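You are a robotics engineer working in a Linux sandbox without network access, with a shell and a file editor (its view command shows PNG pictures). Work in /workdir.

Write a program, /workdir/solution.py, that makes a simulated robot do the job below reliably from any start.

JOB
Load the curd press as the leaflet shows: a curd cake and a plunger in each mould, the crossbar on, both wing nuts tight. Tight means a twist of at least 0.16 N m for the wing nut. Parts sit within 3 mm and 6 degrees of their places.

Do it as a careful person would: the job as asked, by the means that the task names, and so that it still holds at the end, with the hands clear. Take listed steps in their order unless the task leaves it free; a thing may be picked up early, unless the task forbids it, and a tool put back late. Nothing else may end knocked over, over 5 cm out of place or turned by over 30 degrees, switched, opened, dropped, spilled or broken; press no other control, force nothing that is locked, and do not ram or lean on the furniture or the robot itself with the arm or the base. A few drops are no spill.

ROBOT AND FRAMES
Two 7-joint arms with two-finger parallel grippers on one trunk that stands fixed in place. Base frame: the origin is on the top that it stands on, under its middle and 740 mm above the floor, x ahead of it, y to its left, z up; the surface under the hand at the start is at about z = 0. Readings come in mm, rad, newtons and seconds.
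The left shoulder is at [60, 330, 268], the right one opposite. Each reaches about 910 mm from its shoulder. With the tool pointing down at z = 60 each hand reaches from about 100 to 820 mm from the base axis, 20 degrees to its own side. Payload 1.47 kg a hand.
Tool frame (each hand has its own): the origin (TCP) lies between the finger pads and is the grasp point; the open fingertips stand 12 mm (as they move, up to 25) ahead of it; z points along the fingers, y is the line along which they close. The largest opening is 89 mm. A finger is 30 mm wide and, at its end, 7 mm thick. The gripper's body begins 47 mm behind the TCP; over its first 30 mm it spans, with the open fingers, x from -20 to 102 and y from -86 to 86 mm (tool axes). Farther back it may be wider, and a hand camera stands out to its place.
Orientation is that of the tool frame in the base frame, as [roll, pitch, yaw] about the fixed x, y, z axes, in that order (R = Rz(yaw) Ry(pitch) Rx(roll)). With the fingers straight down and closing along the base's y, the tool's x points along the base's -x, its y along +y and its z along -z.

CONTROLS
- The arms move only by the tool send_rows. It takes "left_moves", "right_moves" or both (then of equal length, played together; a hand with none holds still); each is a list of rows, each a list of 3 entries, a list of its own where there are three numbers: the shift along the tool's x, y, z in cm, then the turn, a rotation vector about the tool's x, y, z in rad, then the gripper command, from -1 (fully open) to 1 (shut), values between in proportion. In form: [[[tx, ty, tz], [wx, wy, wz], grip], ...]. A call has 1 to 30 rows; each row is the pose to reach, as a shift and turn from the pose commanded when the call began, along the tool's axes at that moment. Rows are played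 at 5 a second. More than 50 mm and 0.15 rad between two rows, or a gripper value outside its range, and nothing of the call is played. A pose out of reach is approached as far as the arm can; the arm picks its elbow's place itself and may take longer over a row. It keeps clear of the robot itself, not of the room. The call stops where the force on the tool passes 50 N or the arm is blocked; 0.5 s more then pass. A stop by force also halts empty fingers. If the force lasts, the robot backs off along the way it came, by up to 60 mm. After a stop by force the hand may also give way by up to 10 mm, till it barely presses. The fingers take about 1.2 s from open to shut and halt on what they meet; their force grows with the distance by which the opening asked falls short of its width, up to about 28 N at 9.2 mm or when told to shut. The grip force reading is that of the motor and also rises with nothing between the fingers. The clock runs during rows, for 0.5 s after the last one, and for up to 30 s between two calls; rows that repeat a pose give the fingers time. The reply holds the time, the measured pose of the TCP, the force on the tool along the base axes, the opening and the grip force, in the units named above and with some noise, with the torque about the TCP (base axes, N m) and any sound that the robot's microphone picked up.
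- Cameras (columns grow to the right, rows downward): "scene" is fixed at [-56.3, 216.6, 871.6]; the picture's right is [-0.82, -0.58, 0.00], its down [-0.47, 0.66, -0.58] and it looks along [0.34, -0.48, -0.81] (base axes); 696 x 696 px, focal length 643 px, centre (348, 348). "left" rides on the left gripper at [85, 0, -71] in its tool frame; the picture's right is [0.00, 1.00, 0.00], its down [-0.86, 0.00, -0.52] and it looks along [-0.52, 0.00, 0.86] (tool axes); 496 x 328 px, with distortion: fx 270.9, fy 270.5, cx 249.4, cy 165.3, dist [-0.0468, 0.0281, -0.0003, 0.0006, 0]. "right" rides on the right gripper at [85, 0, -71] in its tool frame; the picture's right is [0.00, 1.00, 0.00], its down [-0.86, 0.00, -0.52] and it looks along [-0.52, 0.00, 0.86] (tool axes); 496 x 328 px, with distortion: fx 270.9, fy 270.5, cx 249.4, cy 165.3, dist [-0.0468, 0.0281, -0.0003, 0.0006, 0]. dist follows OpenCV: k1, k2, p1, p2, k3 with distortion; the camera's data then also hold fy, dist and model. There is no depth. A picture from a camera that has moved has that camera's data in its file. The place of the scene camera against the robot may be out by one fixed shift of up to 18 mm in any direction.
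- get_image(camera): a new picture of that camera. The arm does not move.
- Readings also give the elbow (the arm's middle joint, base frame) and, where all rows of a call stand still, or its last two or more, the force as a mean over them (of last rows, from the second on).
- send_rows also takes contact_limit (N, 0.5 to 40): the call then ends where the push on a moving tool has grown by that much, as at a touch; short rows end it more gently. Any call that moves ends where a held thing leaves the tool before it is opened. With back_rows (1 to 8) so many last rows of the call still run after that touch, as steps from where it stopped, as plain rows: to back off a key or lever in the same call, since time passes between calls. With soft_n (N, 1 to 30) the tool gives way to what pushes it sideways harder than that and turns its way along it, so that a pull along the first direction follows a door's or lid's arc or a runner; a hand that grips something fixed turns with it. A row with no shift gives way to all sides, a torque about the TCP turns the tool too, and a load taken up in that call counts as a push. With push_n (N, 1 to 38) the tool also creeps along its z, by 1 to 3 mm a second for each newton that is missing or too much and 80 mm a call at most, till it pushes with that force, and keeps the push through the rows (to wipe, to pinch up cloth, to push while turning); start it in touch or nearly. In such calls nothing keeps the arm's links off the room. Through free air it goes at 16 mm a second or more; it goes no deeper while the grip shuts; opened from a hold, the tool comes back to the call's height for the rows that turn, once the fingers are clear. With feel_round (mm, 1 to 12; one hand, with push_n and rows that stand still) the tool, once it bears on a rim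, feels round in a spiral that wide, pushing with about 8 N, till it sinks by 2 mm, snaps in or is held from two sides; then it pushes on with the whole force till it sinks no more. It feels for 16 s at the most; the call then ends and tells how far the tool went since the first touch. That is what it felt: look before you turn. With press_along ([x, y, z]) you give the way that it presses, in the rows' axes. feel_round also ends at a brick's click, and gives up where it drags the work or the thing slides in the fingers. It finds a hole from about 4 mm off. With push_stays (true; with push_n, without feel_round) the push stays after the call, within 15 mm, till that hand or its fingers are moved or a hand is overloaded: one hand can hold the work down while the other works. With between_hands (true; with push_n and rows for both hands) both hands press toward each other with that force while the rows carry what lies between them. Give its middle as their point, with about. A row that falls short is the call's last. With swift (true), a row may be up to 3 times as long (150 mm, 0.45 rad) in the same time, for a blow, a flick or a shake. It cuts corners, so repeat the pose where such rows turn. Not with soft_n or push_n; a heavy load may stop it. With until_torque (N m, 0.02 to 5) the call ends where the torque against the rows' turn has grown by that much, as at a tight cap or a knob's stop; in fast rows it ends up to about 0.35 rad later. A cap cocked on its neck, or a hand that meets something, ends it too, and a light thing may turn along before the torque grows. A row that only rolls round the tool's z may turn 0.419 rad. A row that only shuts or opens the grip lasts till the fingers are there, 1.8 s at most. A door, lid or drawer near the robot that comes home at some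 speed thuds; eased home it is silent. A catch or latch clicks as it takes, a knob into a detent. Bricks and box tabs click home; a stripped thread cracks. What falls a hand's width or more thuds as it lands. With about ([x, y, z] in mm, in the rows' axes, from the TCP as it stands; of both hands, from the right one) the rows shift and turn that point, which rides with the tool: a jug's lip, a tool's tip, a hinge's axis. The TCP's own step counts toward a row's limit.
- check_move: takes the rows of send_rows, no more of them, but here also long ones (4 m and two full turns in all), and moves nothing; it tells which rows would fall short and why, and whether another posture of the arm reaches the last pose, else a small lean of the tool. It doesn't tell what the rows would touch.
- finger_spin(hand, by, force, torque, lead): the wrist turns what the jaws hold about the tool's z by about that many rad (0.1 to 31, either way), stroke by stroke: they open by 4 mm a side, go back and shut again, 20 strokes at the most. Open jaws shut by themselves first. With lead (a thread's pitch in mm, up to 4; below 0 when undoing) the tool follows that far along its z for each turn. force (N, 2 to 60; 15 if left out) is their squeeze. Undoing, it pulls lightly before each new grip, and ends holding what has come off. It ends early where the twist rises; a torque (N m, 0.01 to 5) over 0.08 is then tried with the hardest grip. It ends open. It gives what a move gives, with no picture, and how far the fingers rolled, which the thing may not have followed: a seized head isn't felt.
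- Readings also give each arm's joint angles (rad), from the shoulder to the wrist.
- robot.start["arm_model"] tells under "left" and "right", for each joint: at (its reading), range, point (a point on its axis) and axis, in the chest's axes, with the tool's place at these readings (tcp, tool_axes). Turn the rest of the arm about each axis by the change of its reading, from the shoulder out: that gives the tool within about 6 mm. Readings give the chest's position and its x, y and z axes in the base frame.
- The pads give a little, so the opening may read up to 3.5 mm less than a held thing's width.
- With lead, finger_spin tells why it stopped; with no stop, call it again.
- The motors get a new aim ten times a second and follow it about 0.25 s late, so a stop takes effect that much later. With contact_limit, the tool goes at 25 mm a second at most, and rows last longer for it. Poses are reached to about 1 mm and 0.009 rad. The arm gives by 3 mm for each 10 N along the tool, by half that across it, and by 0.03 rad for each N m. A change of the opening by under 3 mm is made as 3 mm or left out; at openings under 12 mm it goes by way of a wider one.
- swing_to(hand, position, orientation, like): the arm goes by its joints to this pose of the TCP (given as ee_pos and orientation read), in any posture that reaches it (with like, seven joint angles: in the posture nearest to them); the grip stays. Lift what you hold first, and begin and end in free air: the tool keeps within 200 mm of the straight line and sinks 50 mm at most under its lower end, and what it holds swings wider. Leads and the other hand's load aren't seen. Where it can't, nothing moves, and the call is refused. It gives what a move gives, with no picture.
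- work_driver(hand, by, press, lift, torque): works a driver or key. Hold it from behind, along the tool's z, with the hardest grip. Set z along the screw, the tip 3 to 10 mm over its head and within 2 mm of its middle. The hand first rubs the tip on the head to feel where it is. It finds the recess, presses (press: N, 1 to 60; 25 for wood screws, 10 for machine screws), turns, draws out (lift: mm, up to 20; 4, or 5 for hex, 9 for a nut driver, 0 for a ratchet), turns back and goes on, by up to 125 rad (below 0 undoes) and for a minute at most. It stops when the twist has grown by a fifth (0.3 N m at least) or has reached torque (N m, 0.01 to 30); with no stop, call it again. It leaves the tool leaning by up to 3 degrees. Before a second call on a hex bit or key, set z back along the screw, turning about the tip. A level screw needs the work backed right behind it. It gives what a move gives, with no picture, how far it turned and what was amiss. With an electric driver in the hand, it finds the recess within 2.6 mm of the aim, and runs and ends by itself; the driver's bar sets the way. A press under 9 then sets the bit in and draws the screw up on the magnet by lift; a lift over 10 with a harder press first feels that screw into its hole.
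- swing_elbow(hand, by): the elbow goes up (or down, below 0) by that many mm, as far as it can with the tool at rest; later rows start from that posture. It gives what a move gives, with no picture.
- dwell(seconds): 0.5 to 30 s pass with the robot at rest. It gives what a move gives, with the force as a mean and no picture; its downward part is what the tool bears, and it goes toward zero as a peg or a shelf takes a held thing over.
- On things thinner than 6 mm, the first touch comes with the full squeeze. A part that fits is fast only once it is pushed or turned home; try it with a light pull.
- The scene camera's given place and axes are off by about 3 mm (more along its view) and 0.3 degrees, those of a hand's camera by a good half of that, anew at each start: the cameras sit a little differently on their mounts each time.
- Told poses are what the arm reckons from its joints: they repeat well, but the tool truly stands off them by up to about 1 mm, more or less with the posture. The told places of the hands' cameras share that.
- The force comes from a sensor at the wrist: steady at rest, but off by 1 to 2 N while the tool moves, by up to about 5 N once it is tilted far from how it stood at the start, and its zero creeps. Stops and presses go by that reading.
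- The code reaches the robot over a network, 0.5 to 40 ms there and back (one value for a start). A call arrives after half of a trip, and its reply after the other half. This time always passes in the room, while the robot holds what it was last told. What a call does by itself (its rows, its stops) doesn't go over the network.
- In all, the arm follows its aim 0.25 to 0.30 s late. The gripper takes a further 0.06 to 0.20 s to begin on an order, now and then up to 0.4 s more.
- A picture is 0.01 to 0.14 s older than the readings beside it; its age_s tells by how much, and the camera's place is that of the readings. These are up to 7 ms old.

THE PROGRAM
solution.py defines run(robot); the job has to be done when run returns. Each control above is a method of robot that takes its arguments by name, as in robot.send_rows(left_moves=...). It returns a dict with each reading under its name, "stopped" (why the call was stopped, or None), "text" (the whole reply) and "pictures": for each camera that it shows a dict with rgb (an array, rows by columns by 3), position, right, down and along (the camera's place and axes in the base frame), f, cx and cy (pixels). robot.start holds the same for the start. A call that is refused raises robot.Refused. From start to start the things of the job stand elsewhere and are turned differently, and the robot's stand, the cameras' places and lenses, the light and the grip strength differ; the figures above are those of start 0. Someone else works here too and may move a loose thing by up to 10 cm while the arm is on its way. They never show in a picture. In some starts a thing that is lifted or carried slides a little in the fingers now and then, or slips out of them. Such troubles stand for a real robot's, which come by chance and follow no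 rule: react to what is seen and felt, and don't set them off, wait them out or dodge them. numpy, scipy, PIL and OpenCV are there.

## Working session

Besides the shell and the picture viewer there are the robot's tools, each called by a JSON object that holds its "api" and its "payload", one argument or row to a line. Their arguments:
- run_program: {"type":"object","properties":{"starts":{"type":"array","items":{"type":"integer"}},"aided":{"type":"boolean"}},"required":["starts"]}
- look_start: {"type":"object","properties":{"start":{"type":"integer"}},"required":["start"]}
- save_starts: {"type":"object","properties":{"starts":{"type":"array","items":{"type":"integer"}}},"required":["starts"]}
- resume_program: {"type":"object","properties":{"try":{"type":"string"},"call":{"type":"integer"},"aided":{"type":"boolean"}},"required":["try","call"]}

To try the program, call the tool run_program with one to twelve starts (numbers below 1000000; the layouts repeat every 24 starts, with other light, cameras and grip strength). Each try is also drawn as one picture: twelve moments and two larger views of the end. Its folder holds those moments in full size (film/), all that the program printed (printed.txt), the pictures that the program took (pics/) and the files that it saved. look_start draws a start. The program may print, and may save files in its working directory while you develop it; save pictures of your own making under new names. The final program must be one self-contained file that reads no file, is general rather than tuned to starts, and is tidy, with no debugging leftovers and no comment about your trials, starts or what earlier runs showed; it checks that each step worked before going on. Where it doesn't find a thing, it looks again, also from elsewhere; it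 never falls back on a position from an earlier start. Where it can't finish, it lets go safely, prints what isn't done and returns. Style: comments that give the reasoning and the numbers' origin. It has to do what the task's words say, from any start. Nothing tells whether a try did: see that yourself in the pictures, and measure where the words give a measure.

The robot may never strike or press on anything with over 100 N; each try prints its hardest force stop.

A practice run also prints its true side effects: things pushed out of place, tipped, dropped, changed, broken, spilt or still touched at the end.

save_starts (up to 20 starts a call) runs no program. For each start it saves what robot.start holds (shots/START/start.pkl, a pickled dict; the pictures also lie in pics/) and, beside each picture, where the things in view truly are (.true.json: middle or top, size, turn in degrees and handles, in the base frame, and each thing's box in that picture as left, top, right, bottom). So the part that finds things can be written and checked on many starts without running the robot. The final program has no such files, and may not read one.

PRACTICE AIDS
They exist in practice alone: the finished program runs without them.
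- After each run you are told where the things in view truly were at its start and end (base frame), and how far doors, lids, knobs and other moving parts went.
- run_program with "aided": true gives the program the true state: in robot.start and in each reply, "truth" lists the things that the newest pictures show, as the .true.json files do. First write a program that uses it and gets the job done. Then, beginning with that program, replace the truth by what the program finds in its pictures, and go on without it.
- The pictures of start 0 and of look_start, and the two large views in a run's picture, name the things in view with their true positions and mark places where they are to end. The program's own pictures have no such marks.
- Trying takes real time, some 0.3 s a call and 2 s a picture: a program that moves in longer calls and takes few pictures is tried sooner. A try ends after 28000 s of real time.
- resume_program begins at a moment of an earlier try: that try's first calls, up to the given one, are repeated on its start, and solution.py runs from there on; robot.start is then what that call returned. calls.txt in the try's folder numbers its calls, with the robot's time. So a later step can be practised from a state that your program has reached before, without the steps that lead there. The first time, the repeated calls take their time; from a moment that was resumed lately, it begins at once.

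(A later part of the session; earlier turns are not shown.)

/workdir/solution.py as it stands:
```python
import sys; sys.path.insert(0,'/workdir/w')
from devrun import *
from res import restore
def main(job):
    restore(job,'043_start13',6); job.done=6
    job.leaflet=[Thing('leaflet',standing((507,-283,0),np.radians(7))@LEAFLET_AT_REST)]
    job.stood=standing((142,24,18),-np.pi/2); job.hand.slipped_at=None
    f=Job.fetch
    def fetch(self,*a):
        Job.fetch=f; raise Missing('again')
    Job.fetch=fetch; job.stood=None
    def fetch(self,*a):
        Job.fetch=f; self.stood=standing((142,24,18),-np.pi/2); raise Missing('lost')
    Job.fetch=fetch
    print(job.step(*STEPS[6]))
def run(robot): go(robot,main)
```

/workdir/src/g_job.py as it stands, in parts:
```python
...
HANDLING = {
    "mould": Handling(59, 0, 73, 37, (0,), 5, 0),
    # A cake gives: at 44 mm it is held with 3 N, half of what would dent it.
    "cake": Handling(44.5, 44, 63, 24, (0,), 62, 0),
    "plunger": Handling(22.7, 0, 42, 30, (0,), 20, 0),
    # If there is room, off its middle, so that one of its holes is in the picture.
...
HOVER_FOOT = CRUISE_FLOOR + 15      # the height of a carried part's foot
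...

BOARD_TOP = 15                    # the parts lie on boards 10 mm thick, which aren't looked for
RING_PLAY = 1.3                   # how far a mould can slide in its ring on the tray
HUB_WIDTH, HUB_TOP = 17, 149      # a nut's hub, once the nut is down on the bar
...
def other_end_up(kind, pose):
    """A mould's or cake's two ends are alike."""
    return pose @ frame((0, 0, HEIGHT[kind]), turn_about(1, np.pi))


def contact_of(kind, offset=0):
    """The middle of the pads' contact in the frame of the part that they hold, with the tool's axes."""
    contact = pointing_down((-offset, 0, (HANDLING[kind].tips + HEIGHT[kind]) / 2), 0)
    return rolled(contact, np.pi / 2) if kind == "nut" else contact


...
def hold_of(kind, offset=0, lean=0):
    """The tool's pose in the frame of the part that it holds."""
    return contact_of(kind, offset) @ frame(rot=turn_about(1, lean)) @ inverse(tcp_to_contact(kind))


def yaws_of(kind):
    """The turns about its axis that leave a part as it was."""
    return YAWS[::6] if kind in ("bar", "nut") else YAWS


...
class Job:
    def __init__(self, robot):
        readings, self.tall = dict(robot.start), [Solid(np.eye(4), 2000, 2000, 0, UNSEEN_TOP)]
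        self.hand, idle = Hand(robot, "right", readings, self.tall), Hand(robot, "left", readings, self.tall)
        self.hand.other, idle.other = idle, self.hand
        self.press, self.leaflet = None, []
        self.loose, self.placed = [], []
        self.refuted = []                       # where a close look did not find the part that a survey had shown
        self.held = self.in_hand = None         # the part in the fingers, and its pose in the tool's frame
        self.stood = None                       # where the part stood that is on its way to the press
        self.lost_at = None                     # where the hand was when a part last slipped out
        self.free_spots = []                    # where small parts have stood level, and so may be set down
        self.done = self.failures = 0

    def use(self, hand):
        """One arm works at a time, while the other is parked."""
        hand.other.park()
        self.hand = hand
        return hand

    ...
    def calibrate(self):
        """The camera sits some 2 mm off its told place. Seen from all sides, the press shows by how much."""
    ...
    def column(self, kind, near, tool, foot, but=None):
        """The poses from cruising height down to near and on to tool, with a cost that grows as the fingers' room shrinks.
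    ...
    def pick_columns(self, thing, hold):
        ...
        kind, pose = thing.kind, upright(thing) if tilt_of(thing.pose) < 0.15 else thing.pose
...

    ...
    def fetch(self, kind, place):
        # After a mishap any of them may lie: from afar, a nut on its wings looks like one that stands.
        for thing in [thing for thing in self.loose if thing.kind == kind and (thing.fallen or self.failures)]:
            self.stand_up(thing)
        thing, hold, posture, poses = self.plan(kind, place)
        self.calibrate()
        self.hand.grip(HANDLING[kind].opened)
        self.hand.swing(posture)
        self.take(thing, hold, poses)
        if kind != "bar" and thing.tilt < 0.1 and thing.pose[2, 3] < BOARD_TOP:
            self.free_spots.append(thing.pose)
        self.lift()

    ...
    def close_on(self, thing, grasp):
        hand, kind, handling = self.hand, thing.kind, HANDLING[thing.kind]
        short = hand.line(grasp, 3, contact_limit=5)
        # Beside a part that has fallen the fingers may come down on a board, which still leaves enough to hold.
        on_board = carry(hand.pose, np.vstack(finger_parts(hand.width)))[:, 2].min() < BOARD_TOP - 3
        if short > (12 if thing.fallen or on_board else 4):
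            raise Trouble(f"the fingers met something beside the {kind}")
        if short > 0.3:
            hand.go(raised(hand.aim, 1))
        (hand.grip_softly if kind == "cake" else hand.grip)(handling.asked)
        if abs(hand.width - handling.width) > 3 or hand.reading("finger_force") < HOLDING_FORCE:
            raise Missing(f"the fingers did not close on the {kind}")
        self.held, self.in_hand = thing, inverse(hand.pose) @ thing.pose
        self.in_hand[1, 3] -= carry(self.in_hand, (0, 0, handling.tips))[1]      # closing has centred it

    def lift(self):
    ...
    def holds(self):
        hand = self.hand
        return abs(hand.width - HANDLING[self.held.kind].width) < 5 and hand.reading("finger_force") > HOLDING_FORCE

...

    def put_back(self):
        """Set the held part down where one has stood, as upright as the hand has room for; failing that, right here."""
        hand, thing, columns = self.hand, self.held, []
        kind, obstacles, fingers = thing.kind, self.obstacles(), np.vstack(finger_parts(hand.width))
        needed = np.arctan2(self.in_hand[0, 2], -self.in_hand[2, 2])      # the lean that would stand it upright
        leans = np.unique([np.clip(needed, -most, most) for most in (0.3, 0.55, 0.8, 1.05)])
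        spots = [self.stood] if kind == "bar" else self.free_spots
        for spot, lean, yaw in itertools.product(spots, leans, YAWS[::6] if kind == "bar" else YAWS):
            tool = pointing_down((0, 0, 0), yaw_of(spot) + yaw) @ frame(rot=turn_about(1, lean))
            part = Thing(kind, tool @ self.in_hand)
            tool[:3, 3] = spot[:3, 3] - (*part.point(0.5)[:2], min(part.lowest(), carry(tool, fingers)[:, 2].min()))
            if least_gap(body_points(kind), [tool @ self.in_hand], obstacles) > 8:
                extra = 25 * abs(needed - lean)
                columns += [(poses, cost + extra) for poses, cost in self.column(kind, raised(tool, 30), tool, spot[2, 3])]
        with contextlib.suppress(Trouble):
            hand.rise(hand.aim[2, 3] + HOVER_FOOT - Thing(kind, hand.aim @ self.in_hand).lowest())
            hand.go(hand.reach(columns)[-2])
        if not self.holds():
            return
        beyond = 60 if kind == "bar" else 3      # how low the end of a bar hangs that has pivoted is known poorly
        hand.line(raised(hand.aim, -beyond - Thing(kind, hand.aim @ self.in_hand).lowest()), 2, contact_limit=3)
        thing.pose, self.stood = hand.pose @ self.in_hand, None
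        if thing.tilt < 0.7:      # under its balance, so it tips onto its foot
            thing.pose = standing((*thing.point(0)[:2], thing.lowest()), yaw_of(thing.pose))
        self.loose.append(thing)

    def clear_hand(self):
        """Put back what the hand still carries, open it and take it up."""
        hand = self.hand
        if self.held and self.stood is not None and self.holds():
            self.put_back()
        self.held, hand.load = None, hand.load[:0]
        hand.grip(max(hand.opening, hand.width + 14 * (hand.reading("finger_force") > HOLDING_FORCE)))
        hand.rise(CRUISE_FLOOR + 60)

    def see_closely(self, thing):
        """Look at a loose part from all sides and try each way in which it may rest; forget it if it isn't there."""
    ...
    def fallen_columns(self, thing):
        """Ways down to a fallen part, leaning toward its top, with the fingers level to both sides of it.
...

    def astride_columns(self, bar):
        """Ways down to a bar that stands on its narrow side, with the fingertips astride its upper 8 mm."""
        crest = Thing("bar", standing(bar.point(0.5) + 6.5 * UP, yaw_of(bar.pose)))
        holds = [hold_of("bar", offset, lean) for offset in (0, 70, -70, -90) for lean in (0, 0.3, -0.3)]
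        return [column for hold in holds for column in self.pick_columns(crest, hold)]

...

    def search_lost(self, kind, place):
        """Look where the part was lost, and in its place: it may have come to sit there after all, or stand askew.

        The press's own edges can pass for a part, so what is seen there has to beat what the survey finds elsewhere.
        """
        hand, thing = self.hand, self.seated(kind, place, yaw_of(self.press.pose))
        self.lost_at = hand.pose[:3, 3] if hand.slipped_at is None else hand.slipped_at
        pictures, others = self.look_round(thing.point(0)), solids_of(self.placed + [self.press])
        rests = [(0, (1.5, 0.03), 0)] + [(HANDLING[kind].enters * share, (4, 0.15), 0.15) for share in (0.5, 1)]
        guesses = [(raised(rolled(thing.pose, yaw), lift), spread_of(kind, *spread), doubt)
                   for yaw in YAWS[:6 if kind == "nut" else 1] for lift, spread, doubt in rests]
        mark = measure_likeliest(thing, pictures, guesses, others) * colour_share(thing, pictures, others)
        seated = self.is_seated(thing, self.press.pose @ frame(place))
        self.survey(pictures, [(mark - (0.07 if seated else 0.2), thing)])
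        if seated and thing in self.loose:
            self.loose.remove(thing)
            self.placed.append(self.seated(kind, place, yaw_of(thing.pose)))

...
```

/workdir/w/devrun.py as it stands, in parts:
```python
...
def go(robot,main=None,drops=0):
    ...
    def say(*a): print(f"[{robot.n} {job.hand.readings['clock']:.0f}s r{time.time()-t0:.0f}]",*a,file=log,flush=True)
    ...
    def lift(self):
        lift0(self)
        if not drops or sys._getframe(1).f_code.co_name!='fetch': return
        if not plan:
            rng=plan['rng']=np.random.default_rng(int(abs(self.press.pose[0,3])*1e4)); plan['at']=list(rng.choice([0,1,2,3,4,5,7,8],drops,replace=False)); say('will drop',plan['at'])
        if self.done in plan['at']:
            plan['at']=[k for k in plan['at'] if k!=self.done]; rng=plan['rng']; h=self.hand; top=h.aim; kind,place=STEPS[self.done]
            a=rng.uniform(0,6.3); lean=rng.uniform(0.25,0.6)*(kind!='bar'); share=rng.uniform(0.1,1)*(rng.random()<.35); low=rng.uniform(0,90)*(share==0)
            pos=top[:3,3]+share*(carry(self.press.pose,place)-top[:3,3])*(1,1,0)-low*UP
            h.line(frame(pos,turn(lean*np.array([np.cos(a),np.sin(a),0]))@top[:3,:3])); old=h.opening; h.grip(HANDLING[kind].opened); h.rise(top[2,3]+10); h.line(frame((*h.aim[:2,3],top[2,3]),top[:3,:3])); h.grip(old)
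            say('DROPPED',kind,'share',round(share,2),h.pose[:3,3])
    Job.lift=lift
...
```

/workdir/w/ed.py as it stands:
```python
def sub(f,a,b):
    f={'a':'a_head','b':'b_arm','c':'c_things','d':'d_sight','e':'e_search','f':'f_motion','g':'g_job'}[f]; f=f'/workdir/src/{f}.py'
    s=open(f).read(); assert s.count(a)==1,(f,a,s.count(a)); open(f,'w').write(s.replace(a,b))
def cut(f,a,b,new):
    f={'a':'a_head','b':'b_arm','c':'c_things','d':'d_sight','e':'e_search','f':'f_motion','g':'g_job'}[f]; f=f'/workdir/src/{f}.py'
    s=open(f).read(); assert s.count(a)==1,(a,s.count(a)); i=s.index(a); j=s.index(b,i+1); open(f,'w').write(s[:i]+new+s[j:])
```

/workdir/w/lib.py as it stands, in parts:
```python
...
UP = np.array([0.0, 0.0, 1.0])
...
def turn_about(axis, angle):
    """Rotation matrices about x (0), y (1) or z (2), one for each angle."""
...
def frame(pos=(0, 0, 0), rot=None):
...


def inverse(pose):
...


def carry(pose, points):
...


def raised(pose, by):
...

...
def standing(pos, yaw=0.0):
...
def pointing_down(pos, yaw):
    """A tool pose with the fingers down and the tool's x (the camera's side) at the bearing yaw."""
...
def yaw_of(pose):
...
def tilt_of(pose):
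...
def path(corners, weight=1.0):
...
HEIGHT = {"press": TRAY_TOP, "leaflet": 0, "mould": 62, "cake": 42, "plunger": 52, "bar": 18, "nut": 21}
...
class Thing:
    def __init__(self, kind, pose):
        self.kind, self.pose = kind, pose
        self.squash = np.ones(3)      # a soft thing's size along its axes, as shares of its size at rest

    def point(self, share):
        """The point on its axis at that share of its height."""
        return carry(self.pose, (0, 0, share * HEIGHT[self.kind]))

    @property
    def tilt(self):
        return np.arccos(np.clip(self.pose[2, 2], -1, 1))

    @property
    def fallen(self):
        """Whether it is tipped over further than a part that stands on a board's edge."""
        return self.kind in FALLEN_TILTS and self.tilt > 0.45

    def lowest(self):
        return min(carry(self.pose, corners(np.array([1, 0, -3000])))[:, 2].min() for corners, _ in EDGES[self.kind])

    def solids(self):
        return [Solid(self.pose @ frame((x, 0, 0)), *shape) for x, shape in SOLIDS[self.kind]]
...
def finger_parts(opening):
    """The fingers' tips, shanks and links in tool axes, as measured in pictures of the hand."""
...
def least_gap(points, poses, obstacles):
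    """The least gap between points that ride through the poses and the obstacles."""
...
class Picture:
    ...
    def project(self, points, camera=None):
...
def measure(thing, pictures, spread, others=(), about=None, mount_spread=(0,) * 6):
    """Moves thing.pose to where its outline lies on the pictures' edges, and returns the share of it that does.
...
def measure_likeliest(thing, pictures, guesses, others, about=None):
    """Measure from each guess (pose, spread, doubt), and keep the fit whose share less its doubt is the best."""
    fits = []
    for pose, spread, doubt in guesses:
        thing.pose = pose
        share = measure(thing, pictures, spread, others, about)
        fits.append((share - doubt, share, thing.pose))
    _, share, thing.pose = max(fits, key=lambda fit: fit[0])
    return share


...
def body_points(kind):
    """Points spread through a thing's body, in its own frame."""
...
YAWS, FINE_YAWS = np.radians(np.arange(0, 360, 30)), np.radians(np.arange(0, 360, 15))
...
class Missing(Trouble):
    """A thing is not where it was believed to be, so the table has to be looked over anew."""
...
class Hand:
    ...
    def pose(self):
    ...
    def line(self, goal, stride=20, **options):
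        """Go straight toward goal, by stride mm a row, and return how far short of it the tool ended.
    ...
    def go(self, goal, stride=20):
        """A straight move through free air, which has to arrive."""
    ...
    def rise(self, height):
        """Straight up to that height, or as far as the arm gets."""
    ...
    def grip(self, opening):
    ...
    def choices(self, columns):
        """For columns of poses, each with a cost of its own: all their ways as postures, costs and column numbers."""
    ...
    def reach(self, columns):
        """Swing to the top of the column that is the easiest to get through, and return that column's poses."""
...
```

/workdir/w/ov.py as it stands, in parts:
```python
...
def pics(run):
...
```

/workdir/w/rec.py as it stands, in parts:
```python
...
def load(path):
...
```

View /workdir/w/a.png

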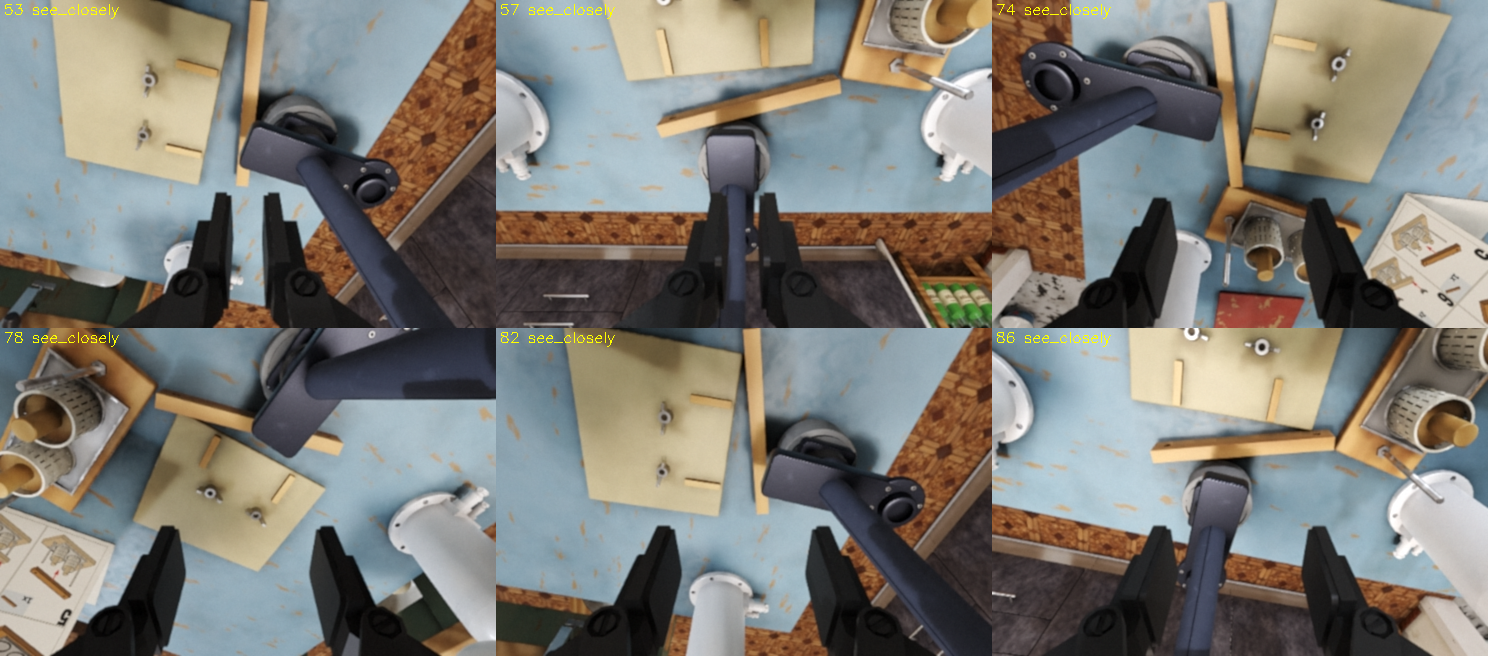

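```bash
cd /workdir; cat > /tmp/e.py <<'E'
from ed import *
sub('c','''    def lowest(self):''','''    @property
    def edgewise(self):
        """Whether it is the bar, standing on its narrow side."""
        return self.kind == "bar" and self.fallen

    def lowest(self):''')
sub('d','''        share = measure(thing, pictures, spread, others, about)
        fits.append((share - doubt, share, thing.pose))
''','''        share = measure(thing, pictures, spread, others, about)
        share *= thing.lowest() > -10      # a fit inside the table is none
        fits.append((share - doubt, share, thing.pose))
''')
sub('g','''def yaws_of(kind):''','''def width_of(thing):
    """Its width between the fingers."""
    return HEIGHT["bar"] if thing.edgewise else HANDLING[thing.kind].width


def yaws_of(kind):''')
sub('g','''        self.free_spots = []                    # where small parts have stood level, and so may be set down''',
'''        self.free_spots = []                    # parts as they have stood level: their like may be set down there''')
sub('g','''        if kind != "bar" and thing.tilt < 0.1 and thing.pose[2, 3] < BOARD_TOP:
            self.free_spots.append(thing.pose)
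''','''        if thing.tilt < 0.1 and thing.pose[2, 3] < (RESTS_TOP if kind == "bar" else BOARD_TOP):
            self.free_spots.append(Thing(kind, thing.pose))
''')
sub('g','''BOARD_TOP = 15                    # the parts lie on boards 10 mm thick, which aren't looked for
''','''BOARD_TOP, RESTS_TOP = 15, 23     # the parts lie on boards (10 high), the bar on two rests (18); these aren't looked for
''')
sub('g','''        if abs(hand.width - handling.width) > 3 or''','''        if abs(hand.width - width_of(thing)) > 3 or''')
sub('g','''carry(self.in_hand, (0, 0, handling.tips))[1]''','''(self.in_hand @ contact_of(kind))[1, 3]''')
sub('g','''abs(hand.width - HANDLING[self.held.kind].width) < 5''','''abs(hand.width - width_of(self.held)) < 5''')
cut('g','    def put_back(self):','    def clear_hand(','''    def put_back_columns(self):
        """Ways down to where a part has stood, with the held one as upright as the hand has room for.

        The hand leans about the line on which it closes; with an edgewise bar sideways, past the bar's balance (0.51 rad).
        """
        thing, kind, columns = self.held, self.held.kind, []
        obstacles, fingers = self.obstacles(), np.vstack(finger_parts(self.hand.width))
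        needed = 0 if thing.edgewise else np.arctan2(self.in_hand[0, 2], -self.in_hand[2, 2])
        leans = (0.7, -0.7) if thing.edgewise else np.unique([np.clip(needed, -most, most) for most in (0.3, 0.55, 0.8, 1.05)])
        spots = [spot.pose for spot in self.free_spots if (spot.kind == "bar") == (kind == "bar")]
        for spot, lean, yaw in itertools.product(spots, leans, YAWS[::6] if kind == "bar" else YAWS):
            tool = pointing_down((0, 0, 0), yaw_of(spot) + yaw) @ frame(rot=turn_about(0 if thing.edgewise else 1, lean))
            part = Thing(kind, tool @ self.in_hand)
            tool[:3, 3] = spot[:3, 3] - (*part.point(0.5)[:2], min(part.lowest(), carry(tool, fingers)[:, 2].min()))
            if least_gap(body_points(kind), [tool @ self.in_hand], obstacles) > 8:
                extra = 25 * abs(needed - lean)
                columns += [(poses, cost + extra) for poses, cost in self.column(kind, raised(tool, 30), tool, spot[2, 3])]
        return columns

    def put_back(self):
        """Set the held part down in a free spot; failing that, right here."""
        hand, thing, kind = self.hand, self.held, self.held.kind
        with contextlib.suppress(Trouble):
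            hand.rise(hand.aim[2, 3] + HOVER_FOOT - Thing(kind, hand.aim @ self.in_hand).lowest())
            hand.go(hand.reach(self.put_back_columns())[-2])
        if not self.holds():
            return
        beyond = 60 if kind == "bar" else 3      # how low the end of a bar hangs that has pivoted is known poorly
        hand.line(raised(hand.aim, -beyond - Thing(kind, hand.aim @ self.in_hand).lowest()), 2, contact_limit=3)
        self.stood = None
        if thing.edgewise:      # it sinks onto the lower finger and then flat, where the next survey finds it
            hand.grip(width_of(thing) + 14)
            hand.line(hand.aim @ frame((0, 0, -30)), 3)
            return
        thing.pose = hand.pose @ self.in_hand
        if thing.tilt < 0.7:      # under its balance, so it tips onto its foot
            thing.pose = standing((*thing.point(0)[:2], thing.lowest()), yaw_of(thing.pose))
        self.loose.append(thing)

''')
cut('g','    def astride_columns(','    def search_lost(','''    def edgewise_columns(self, bar):
        """Ways down to a bar on its narrow side, for a grip on the upper 12 mm of its faces."""
        crest = Thing("bar", standing(bar.point(0.5) + 2.5 * UP, yaw_of(bar.pose)))
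        holds = [hold_of("bar", offset, lean) for offset in HANDLING["bar"].offsets for lean in (0, 0.3, -0.3)]
        return [(poses, cost + 10 * tilt_of(hold)) for hold in holds for poses, cost in self.pick_columns(crest, hold)]

    def stand_up(self, thing):
        """See that a part stands. One that is upside down takes two goes."""
        kind = thing.kind
        for _ in range(3):
            if not (thing in self.loose and self.see_closely(thing) and thing.fallen):
                return
            columns = self.edgewise_columns(thing) if thing.edgewise else self.fallen_columns(thing)
            hand = next((hand for hand in (self.hand, self.hand.other) if len(self.use(hand).choices(columns)[0])), None)
            if not hand:
                return
            self.calibrate()
            hand.grip(HANDLING[kind].opened)
            *_, near, grasp = hand.reach(columns)
            if kind in ("mould", "cake") and carry(inverse(thing.pose), grasp[:3, 3])[2] < HEIGHT[kind] / 2:
                thing.pose = other_end_up(kind, thing.pose)
            hand.go(near)
            self.close_on(thing, grasp)
            self.lift()
            self.clear_hand()
            if self.stood is not None:
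                raise Missing(f"the {kind} slipped out")

''')
E
cd w; PYTHONPATH=. python3 /tmp/e.py; cd ..; python3 w/build.py; grep -n "self.stood" src/g_job.py
sed -i "s/job.stood=standing((142,24,18),-np.pi\/2); job.hand.slipped_at=None/job.free_spots=[Thing('bar',standing((142,22,18),np.radians(-85)))]/" solution.py; grep -n free_spots solution.py
```

```text
116:        self.stood = None                       # where the part stood that is on its way to the press
351:        self.stood, hand.load, hand.slipped_at = thing.pose, load_spheres(thing.kind, self.in_hand), None
460:        self.stood = None
636:        self.stood = None
649:        if self.held and self.stood is not None and self.holds():
713:            if self.stood is not None:
743:                if self.stood is not None:
747:                self.stood, missing = None, False
7:    job.free_spots=[Thing('bar',standing((142,22,18),np.radians(-85)))]
```

{"api": "resume_program", "payload": {
  "try": "043_start13",
  "call": 319,
  "aided": true
}}

```text
start 13: the program ran to its end; ended at 736 s after 172 calls; force stops 0; side effects: none; picture: runs/050_start13/film.png
truly, at the start (base frame, mm): curd press base middle [229.0, -209.0, 75.0], turned 173.0 degrees; slotted curd mould middle [214.0, -457.0, 41.0], turned 7.0 degrees; curd cake middle [373.0, 61.0, 21.0], turned -75.0 degrees; wooden plunger middle [226.0, -555.0, 36.0], turned 7.0 degrees; slotted curd mould middle [308.0, -446.0, 41.0], turned 7.0 degrees; curd cake middle [275.0, 38.0, 31.0], turned -175.0 degrees; wooden plunger middle [319.0, -543.0, 36.0], turned 7.0 degrees; press crossbar middle [142.0, 22.0, 27.0], turned -85.0 degrees; wing nut middle [200.0, 74.0, 21.0], turned 83.0 degrees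; wing nut middle [205.0, -4.0, 21.0], turned -85.0 degrees; curd press leaflet middle [525.0, -281.0, 133.0], turned -83.0 degrees; cream dairy board middle [218.0, 29.0, 9.0], turned -175.0 degrees; red painted board middle [267.0, -501.0, 5.0], turned 7.0 degrees
truly, at the end (base frame, mm): curd press base middle [229.0, -209.0, 75.0], turned 173.0 degrees; slotted curd mould middle [187.0, -204.0, 57.0], turned 88.0 degrees; wooden plunger middle [187.0, -204.0, 94.0], turned 105.0 degrees; slotted curd mould middle [273.0, -215.0, 57.0], turned 77.0 degrees; wooden plunger middle [273.0, -215.0, 94.0], turned 60.0 degrees; press crossbar middle [229.0, -210.0, 129.0], turned 173.0 degrees; wing nut middle [200.0, 74.0, 21.0], turned 83.0 degrees; wing nut middle [205.0, -4.0, 21.0], turned -85.0 degrees; curd press leaflet middle [525.0, -281.0, 133.0], turned -83.0 degrees; noodle machine crank middle [324.0, 544.0, 187.0], turned to 0.0 degrees (shut 0.0, open 360.0); cream dairy board middle [218.0, 29.0, 9.0], turned -175.0 degrees; garlic press lever middle [145.0, 968.0, 331.0], turned to 0.0 degrees (shut 0.0, open 93.0); noodle tray middle [310.0, 600.0, 113.0], turned 0.0 degrees; red painted board middle [267.0, -501.0, 5.0], turned 7.0 degrees; stiff noodle dough middle [295.0, 830.0, 122.0], turned -90.0 degrees; stiff noodle dough middle [365.0, 830.0, 122.0], turned -90.0 degrees
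truly, parts that move: noodle machine crank turns from 0 (shut) to 360 (open) degrees: 0 at the start, 0 to 0 on the way, 0 at the end; garlic press lever turns from 0 (shut) to 93 (open) degrees: 0 at the start, 0 to 0 on the way, 0 at the end
bar: lost
bar: no bar is in reach
True
clock 735.9 real 291
```

```bash
cd /workdir; cut -c1-200 runs/050_start13/dev.txt | head -40
```

```text
[1 484s r1] clear_hand ok None
[18 504s r20] search_lost bar n4 sh0.16 [228.9 -207.1 124.1] d[-0.4 1.6 4.1] t0.9 y-7.8 | err[153.9 -192.3 117.1] t90 y-75.0
[49 538s r55] find_press press n12 sh0.71 [229. -208.6  0. ] d[-0.3 0.1 0. ] t0.0 y-7.6 | err[0. 0.4 0. ] t0 y173.0
[49 538s r75] survey [('press', [229.0, -209.0, 0.0], 0), ('leaflet', [507.0, -283.0, 133.0], 60), ('bar', [84.0, -12.0, 15.0], 90), ('nut', [205.0, -4.0, 10.0], 1), ('nut', [200.0, 75.0, 10.0], 0), (
[49 538s r75] search_lost ok None
[60 573s r103] closely bar n3 sh0.84 [84.2 -12.7 17. ] d[8.9 1.9 10.7] t90.0 y-75.2 | err[0.4 0. 1. ] t90 y-75.0
[60 573s r103] see_closely ok True
[65 585s r114] line {'contact_limit': 5} short 0.0 [ 93.1 -82.2  46. ] goal [ 93.3 -82.7  45.8] F [0.2 0.1 0.1] 
[67 589s r120] line {'contact_limit': 15} short 0.0 [123.8 -82.6  61.3] goal [123.3 -82.7  60.8] F [ 0.2 -0.1 -0.7] 
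[74 602s r138] line {'contact_limit': 3} short 77.6 [166.6 -45.2  58.8] goal [166.1 -45.6 -18.8] F [ 0.6 -0.2  0.7] stopped in row 18 (right hand): the force on the tool changed by as mu
[76 606s r141] put_back ok None
[79 610s r144] clear_hand ok None
[79 610s r144] stand_up ok None
[79 610s r144] plan TROUBLE no bar is in reach
[79 610s r144] fetch TROUBLE no bar is in reach
[80 611s r145] clear_hand ok None
[108 640s r174] find_press press n8 sh0.69 [228.9 -208.5  0. ] d[-0.4 0.2 0. ] t0.0 y-7.5 | err[-0.1 0.5 0. ] t0 y173.0
[108 640s r189] survey [('press', [229.0, -209.0, 0.0], 0), ('leaflet', [507.0, -283.0, 133.0], 60), ('bar', [136.0, 22.0, 17.0], 1), ('nut', [205.0, -4.0, 10.0], 0), ('nut', [200.0, 75.0, 9.0], 1), (
[124 677s r219] closely bar n4 sh0.83 [135.7 21.8 17.1] d[-0. -0.3 -0.2] t0.4 y-90.8 | err[-0.2 0.8 -0.9] t180 y-91.0
[124 677s r219] see_closely ok True
[124 677s r219] stand_up ok None
[124 677s r220] plan ('bar', (0, 0, 120)) right [135.7  21.8  17.1] hold [-50.    0.   26.2] yaw -91 [ 2.2  0.6 -1.2  1.7 -2.6 -1.3 -0.7]
[131 687s r228] standing bar n1 sh0.83 [135.8 21.7 17.8] d[-0. -0. 0.] t0.0 y-90.8 | err[-0.2 0.7 -0.2] t180 y-91.0
[134 690s r232] standing bar n1 sh0.81 [135.3 22.  17.6] d[-0.1 0.  0. ] t0.0 y-90.8 | err[-0.7 1. -0.4] t180 y-91.0
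[136 694s r235] line {'contact_limit': 5} short 0.0 [135.6  72.1  43.5] goal [136.   72.   43.8] F [0.6 0.  0.3] 
[139 700s r242] fetch ok None
[141 700s r244] held bar n1 sh0.91 [135.4 22.7 185.1] d[-0.1 0.8 0.4] t0.3 y-90.7 | err[-0.6 1.7 0.1] t180 y-91.0 w32.1 inhand[49.4 0.1 25.8]
[145 705s r251] held bar n1 sh0.73 [228.5 -207.7 184.6] d[-0.2 0.6 -0.2] t0.3 y172.5 | err[1.5 0.4 -0.4] t180 y173.0 w32.1 inhand[49.7 0.6 26. ]
[145 705s r251] place press n1 sh0.70 [229. -208.5  0.2] d[-0.3 0.2 0.2] t0.0 y-7.7 | err[-0.  0.5 0.2] t0 y173.0
[145 705s r251] place press n1 sh0.70 [229.1 -208.5  0.3] d[0.1 -0.  0.1] t0.1 y-7.7 | err[0.1 0.5 0.3] t0 y173.0
[148 708s r255] held bar n1 sh0.80 [229.4 -208.2 160.9] d[0.8 -0.2 1. ] t0.9 y171.9 | err[1.5 0.8 -0.1] t180 y172.0 w32.1 inhand[48.9 0.5 24.9]
[148 708s r255] place press n1 sh0.85 [228.8 -208.7  0.2] d[-0.5 0.  0.2] t0.0 y-7.6 | err[-0.2 0.3 0.2] t0 y173.0
[148 708s r255] place press n1 sh0.86 [228.7 -208.7  0.3] d[-0.1 0.  0.1] t0.1 y-7.6 | err[-0.3 0.3 0.3] t0 y173.0
[150 711s r259] line {'contact_limit': 3} short 32.8 [ 277.1 -215.4  175.8] goal [ 276.5 -215.7  142.9] F [ 0.6  0.2 -1. ] stopped in row 5 (right hand): the force on the tool changed by as muc
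[153 713s r262] held bar n1 sh0.80 [228.4 -208.3 160.3] d[-0.6 0.4 -0.1] t0.1 y172.4 | err[1.4 0.7 0.3] t179 y173.0 w32.1 inhand[49.5 0.9 25. ]
[153 713s r262] place press n1 sh0.85 [229.1 -208.5  0.2] d[-0.2 0.2 0.2] t0.0 y-7.6 | err[0.1 0.5 0.2] t0 y173.0
[153 713s r262] place press n1 sh0.85 [229.1 -208.5  0.3] d[-0.  0.  0.1] t0.1 y-7.6 | err[0.1 0.5 0.3] t0 y173.0
[155 716s r266] line {'contact_limit': 3} short 32.8 [ 278.  -215.6  175.9] goal [ 277.5 -215.8  143.1] F [ 0.7  0.  -0.4] stopped in row 5 (right hand): the force on the tool changed by as muc
[158 718s r269] held bar n1 sh0.79 [229.2 -208.7 160.6] d[0.1 0. 0. ] t0.1 y172.3 | err[1.2 0.3 0.6] t179 y173.0 w32.1 inhand[49.4 0.9 24.9]
[158 718s r269] place press n1 sh0.84 [229.2 -208.7  0.3] d[-0.1 0.  0.3] t0.0 y-7.6 | err[0.2 0.3 0.3] t0 y173.0
```

```bash
cd /workdir; python3 - <<'E'
import sys; sys.path.insert(0,'w')
from rec import load
log=load('runs/045_start18'); print([(n,tag) for n,(c,kw,r,tag) in enumerate(log) if c=='get_image' and 60<n<240 and not tag.startswith('survey')])
for n,(c,kw,r,tag) in enumerate(log):
    if c=='get_image' and n in (131,205,237,500): print(n,[(t['centre'],t['tilt']) for t in r['truth'] if 'mould' in t['name']])
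E
cat w/pic.py
```

```text
[(63, 'put mould'), (67, 'put mould'), (71, 'search_lost mould'), (75, 'search_lost mould'), (78, 'search_lost mould'), (84, 'search_lost mould'), (116, 'see_closely'), (122, 'see_closely'), (126, 'see_closely'), (130, 'see_closely'), (133, 'see_closely'), (137, 'see_closely'), (141, 'see_closely'), (147, 'see_closely'), (166, 'see_closely'), (170, 'see_closely'), (174, 'see_closely'), (178, 'see_closely'), (182, 'fetch mould'), (185, 'fetch mould'), (192, 'put mould'), (195, 'put mould'), (198, 'put mould'), (205, 'put mould'), (213, 'fetch mould'), (216, 'fetch mould'), (223, 'put mould'), (227, 'put mould'), (230, 'put mould'), (237, 'put mould')]
205 [([218.0, -454.0, 41.0], 0), ([282.0, -207.0, 57.0], 180)]
237 [([198.0, -207.0, 57.0], 0), ([282.0, -207.0, 57.0], 180)]
500 [([197.0, -207.0, 57.0], 0), ([283.0, -206.0, 57.0], 180)]
import sys; sys.path.insert(0,'/workdir/w')
from rec import load
from rect import tile
import cv2,numpy as np
# pic.py run calls [scale] [x0,x1,y0,y1]
L=load('/workdir/runs/'+sys.argv[1]); S=float(sys.argv[3]) if len(sys.argv)>3 else 1
c=[int(v) for v in sys.argv[4].split(',')] if len(sys.argv)>4 else (0,496,0,328); ims=[]
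for i in map(int,sys.argv[2].split(',')):
    while L[i][0]!='get_image': i-=1
    im=cv2.resize(list(L[i][2]['pictures'].values())[0]['rgb'][c[2]:c[3],c[0]:c[1],::-1].copy(),None,fx=S,fy=S,interpolation=cv2.INTER_CUBIC)
    cv2.putText(im,f'{i} {L[i][3]}',(3,14),0,.5,(0,255,255),1); ims.append(im)
tile(ims,W=1600)
```

```bash
cd /workdir; python3 w/pic.py 045_start18 116,122,126,130,166,237 1.6 90,410,20,260
```

```text
(no output)
```

View /workdir/w/a.png

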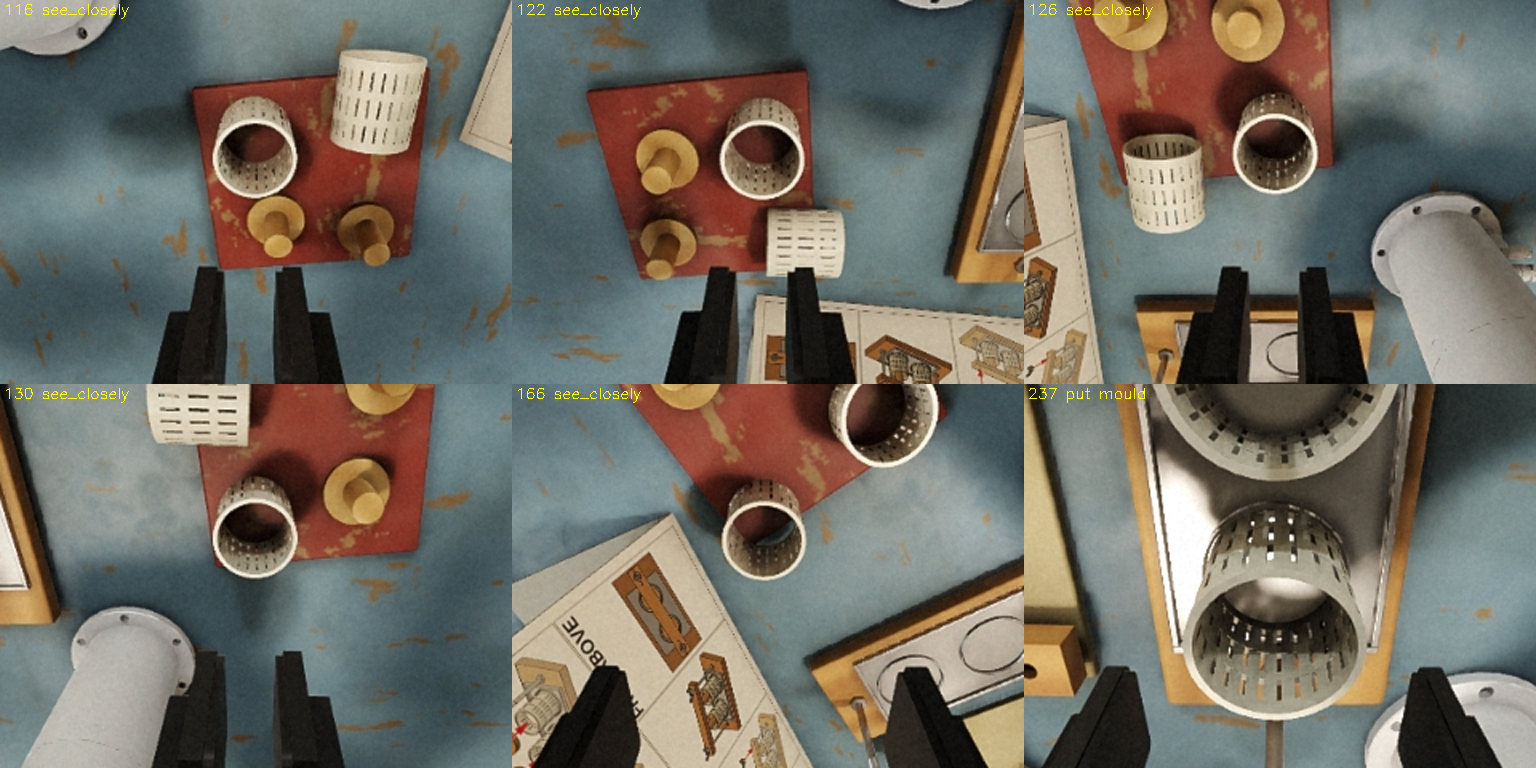

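```bash
cd /workdir/w; cat ov.py | head -30; grep -E "closely mould" ../runs/045_start18/dev.txt | cut -c1-200
```

```text
import sys; sys.path.insert(0,'/workdir/w')
from vis import *
import re
def mount_of(run):
    l=[l for l in open(f'/workdir/runs/{run}/dev.txt') if 'mount' in l][1]
    return np.array(l.split('mount')[1].strip(' []\n').split(),float)/[1,1,1,1e3,1e3,1e3]
def press_of(run):
    l=[l for l in open(f'/workdir/runs/{run}/dev.txt') if 'mount' in l][1]
    xy=np.array(re.search(r'sh[\d.]+ \[(.*?)\]',l).group(1).split(),float); y=float(re.search(r' y(-?[\d.]+) ',l).group(1))
    return standing(xy,np.radians(y))
def pics(run):
    m=mount_of(run); return {p.call:p for p in shots(run,{'left':m,'right':m})}
if __name__=='__main__':
    ims=[]
    for run,call in (('036_start10',345),('036_start4',348)):
        P=pics(run); p=P[call]; press=Thing('press',press_of(run))
        others=[t for t in p.things if t.kind!='press' and t.pose[2,3]>20]
        measure(press,[p],(1.5,1.5,.3,0,0,.004),solids_of(others))
        ims.append(draw(p,[press],S=1.6,others=others+[press],maxw=800))
        ims.append(cv2.resize(p.data['rgb'][110:250,170:330,::-1].copy(),None,fx=4,fy=4,interpolation=cv2.INTER_CUBIC))
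    tile(ims,W=1500)
[130 196s r223] closely mould n4 sh0.91 [217.6 -452.9  10.3] d[0.5 -0.5 0.4] t0.1 y-90.0 | err[-0.3 1.1 0.3] t0 y5.0
[147 219s r242] closely mould n4 sh0.82 [307.9 -387.5  38.7] d[1.6 29.9 31.1] t89.2 y-2.1 | err[-0.3 1.5 0.1] t89 y174.0
[178 279s r303] closely mould n4 sh0.92 [326. -420.2  10.3] d[-0.8 1.3 -1. ] t0.0 y150.0 | err[-0.  1.8 0.3] t180 y48.0
```

```bash
cd /workdir/w; cat > /tmp/u.py <<'E'
from ov import *
P=pics('045_start18'); ps=[P[c] for c in (133,137,141,147)]
t=Thing('mould',standing((307.9,-387.5,38.7),np.radians(-2.1))@frame(rot=turn_about(0,np.radians(89.2))))
print(measure(t,ps,(1,1,1,.03,.03,0)),t.pose[:3,3])
ims=[]
for p in ps:
    e=carry(inverse(t.pose),p.eye); a0=np.arctan2(e[1],e[0]); A,Z=np.meshgrid(a0+np.linspace(-.8,.8,300),np.linspace(-4,66,420))
    px=p.project(carry(t.pose,np.stack([29.8*np.cos(A),29.8*np.sin(A),Z],-1)))
    im=cv2.remap(p.data['rgb'][...,::-1].copy(),np.float32(px),None,cv2.INTER_CUBIC)
    for z in (0,31,62): cv2.line(im,(0,int((z+4)*6)),(25,int((z+4)*6)),(0,0,255),1)
    ims.append(im); g=im.mean(2); d=np.abs(np.diff(cv2.GaussianBlur(g,(0,0),2),axis=1))[:,60:240].mean(1); d/=d[40:380].max()
    on=np.flatnonzero(np.diff((d>.5).astype(int))); print((on/6-4).round(1))
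cv2.imwrite('/workdir/w/a.png',np.hstack(ims))
E
PYTHONPATH=. python3 /tmp/u.py
```

```text
Traceback (most recent call last):
  File "/tmp/u.py", line 1, in <module>
    from ov import *
  File "/workdir/w/ov.py", line 2, in <module>
    from vis import *
  File "/workdir/w/vis.py", line 2, in <module>
    from lib import *
  File "/workdir/w/lib.py", line 10, in <module>
    import cv2
ModuleNotFoundError: No module named 'cv2'
```

View /workdir/w/a.png

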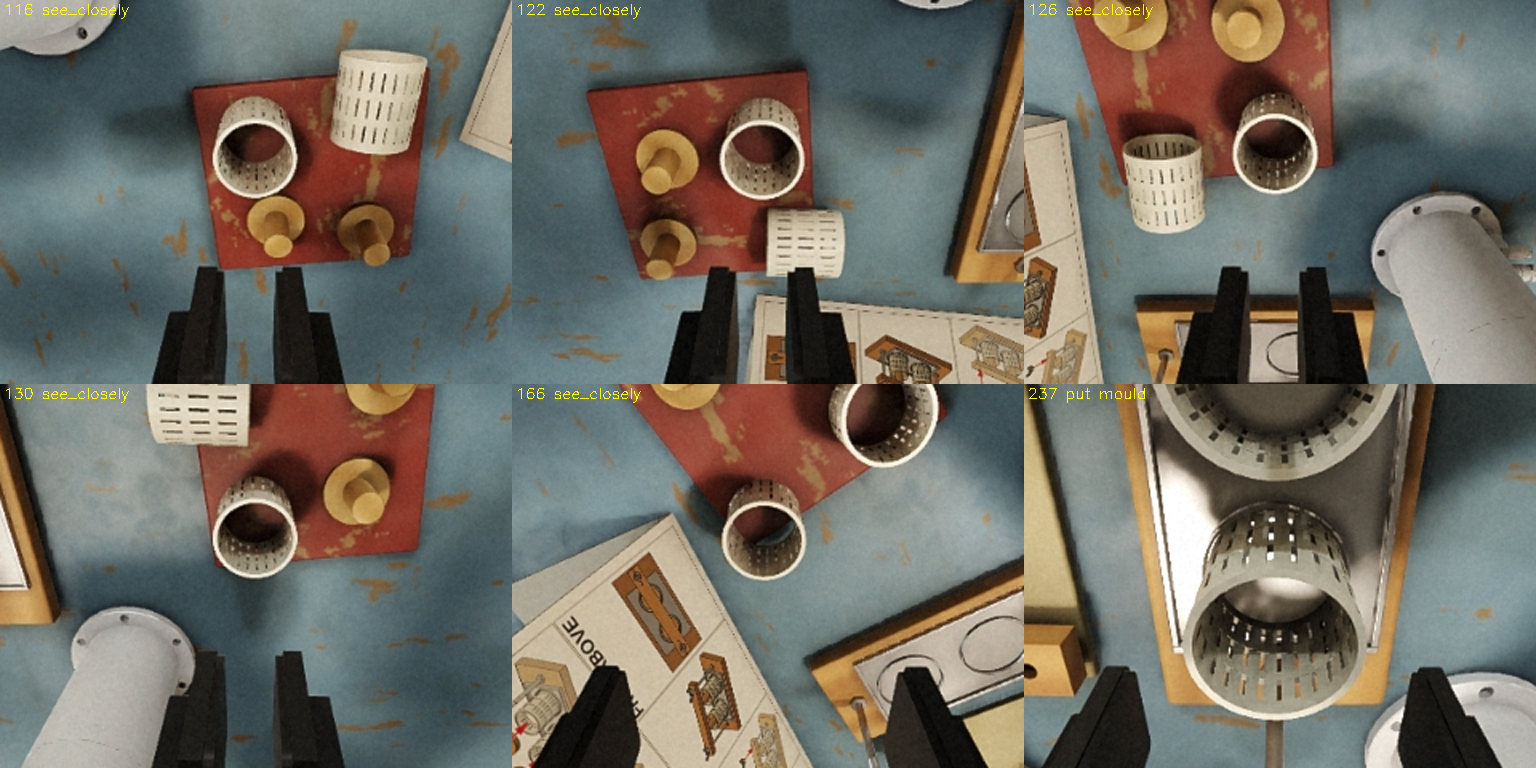

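```bash
cd /workdir/w; cp /tmp/u.py u.py; python3 u.py
```

```text
0.8162894569696035 [ 307.86 -387.51   38.7 ]
[10.5 18.8 24.8 37.  42.5 53.8]
[-1.5  7.7 18.5 24.7 36.5 42.7 53.7]
[10.8 18.5 24.5 37.  42.8 54. ]
[ 6.8 18.5 24.7 25.7 30.2 35.8 42.8 54.3 63.7]
```

View /workdir/w/a.png

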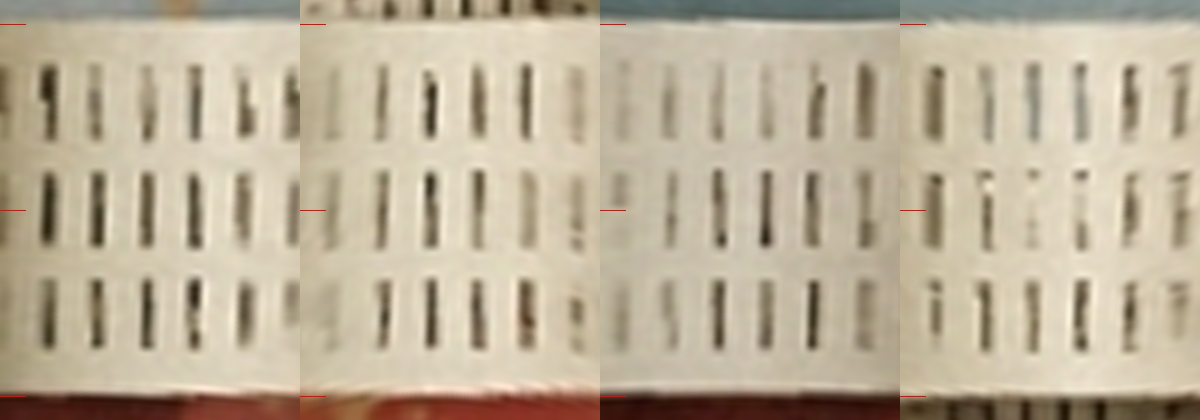

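```bash
cd /workdir; python3 - <<'E'
s=open('w/devrun.py').read()
s=s.replace("rng.choice([0,1,2,3,4,5,7,8],drops,replace=False))","rng.choice([0,1,2,3,4,5,7,8],drops-1,replace=False))+[6]")
s=s.replace("lean=rng.uniform(0.25,0.6)*(kind!='bar')","lean=rng.uniform(0.25,0.6)*(0.5 if kind=='bar' else 1)")
s=s.replace("say('DROPPED'","h.slipped_at=h.pose[:3,3]; say('DROPPED'")
open('w/devrun.py','w').write(s)
E
cat w/stub_drop.py; cp w/stub_drop.py solution.py; cat w/brief.py
```

```text
import sys; sys.path.insert(0,'/workdir/w')
from devrun import go
def run(robot): go(robot,drops=3)
import sys,re
run,a=sys.argv[1],sys.argv[2]; n=int(sys.argv[3]) if len(sys.argv)>3 else 30
L=open(f'/workdir/runs/{run}/dev.txt').read().split('\n')
i=[k for k,l in enumerate(L) if re.search(a,l)][int(sys.argv[4]) if len(sys.argv)>4 else 0]
out=[l for l in L[i:] if not re.search(r'find_press|place press|place mould|clear_hand ok|see_closely ok|fetch TROUBLE|search_lost ok|twist',l)][:n]
for l in out:
    l=re.sub(r"\('(press|leaflet)'.*?\), ",'',l); l=re.sub(r'\.0\b','',l); l=re.sub(r' \d+s r\d+\]',']',l); l=re.sub(r'stopped in.*','STOP',l).replace("'",'').replace('{contact_limit: ','{')
    print(l[:260])
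```

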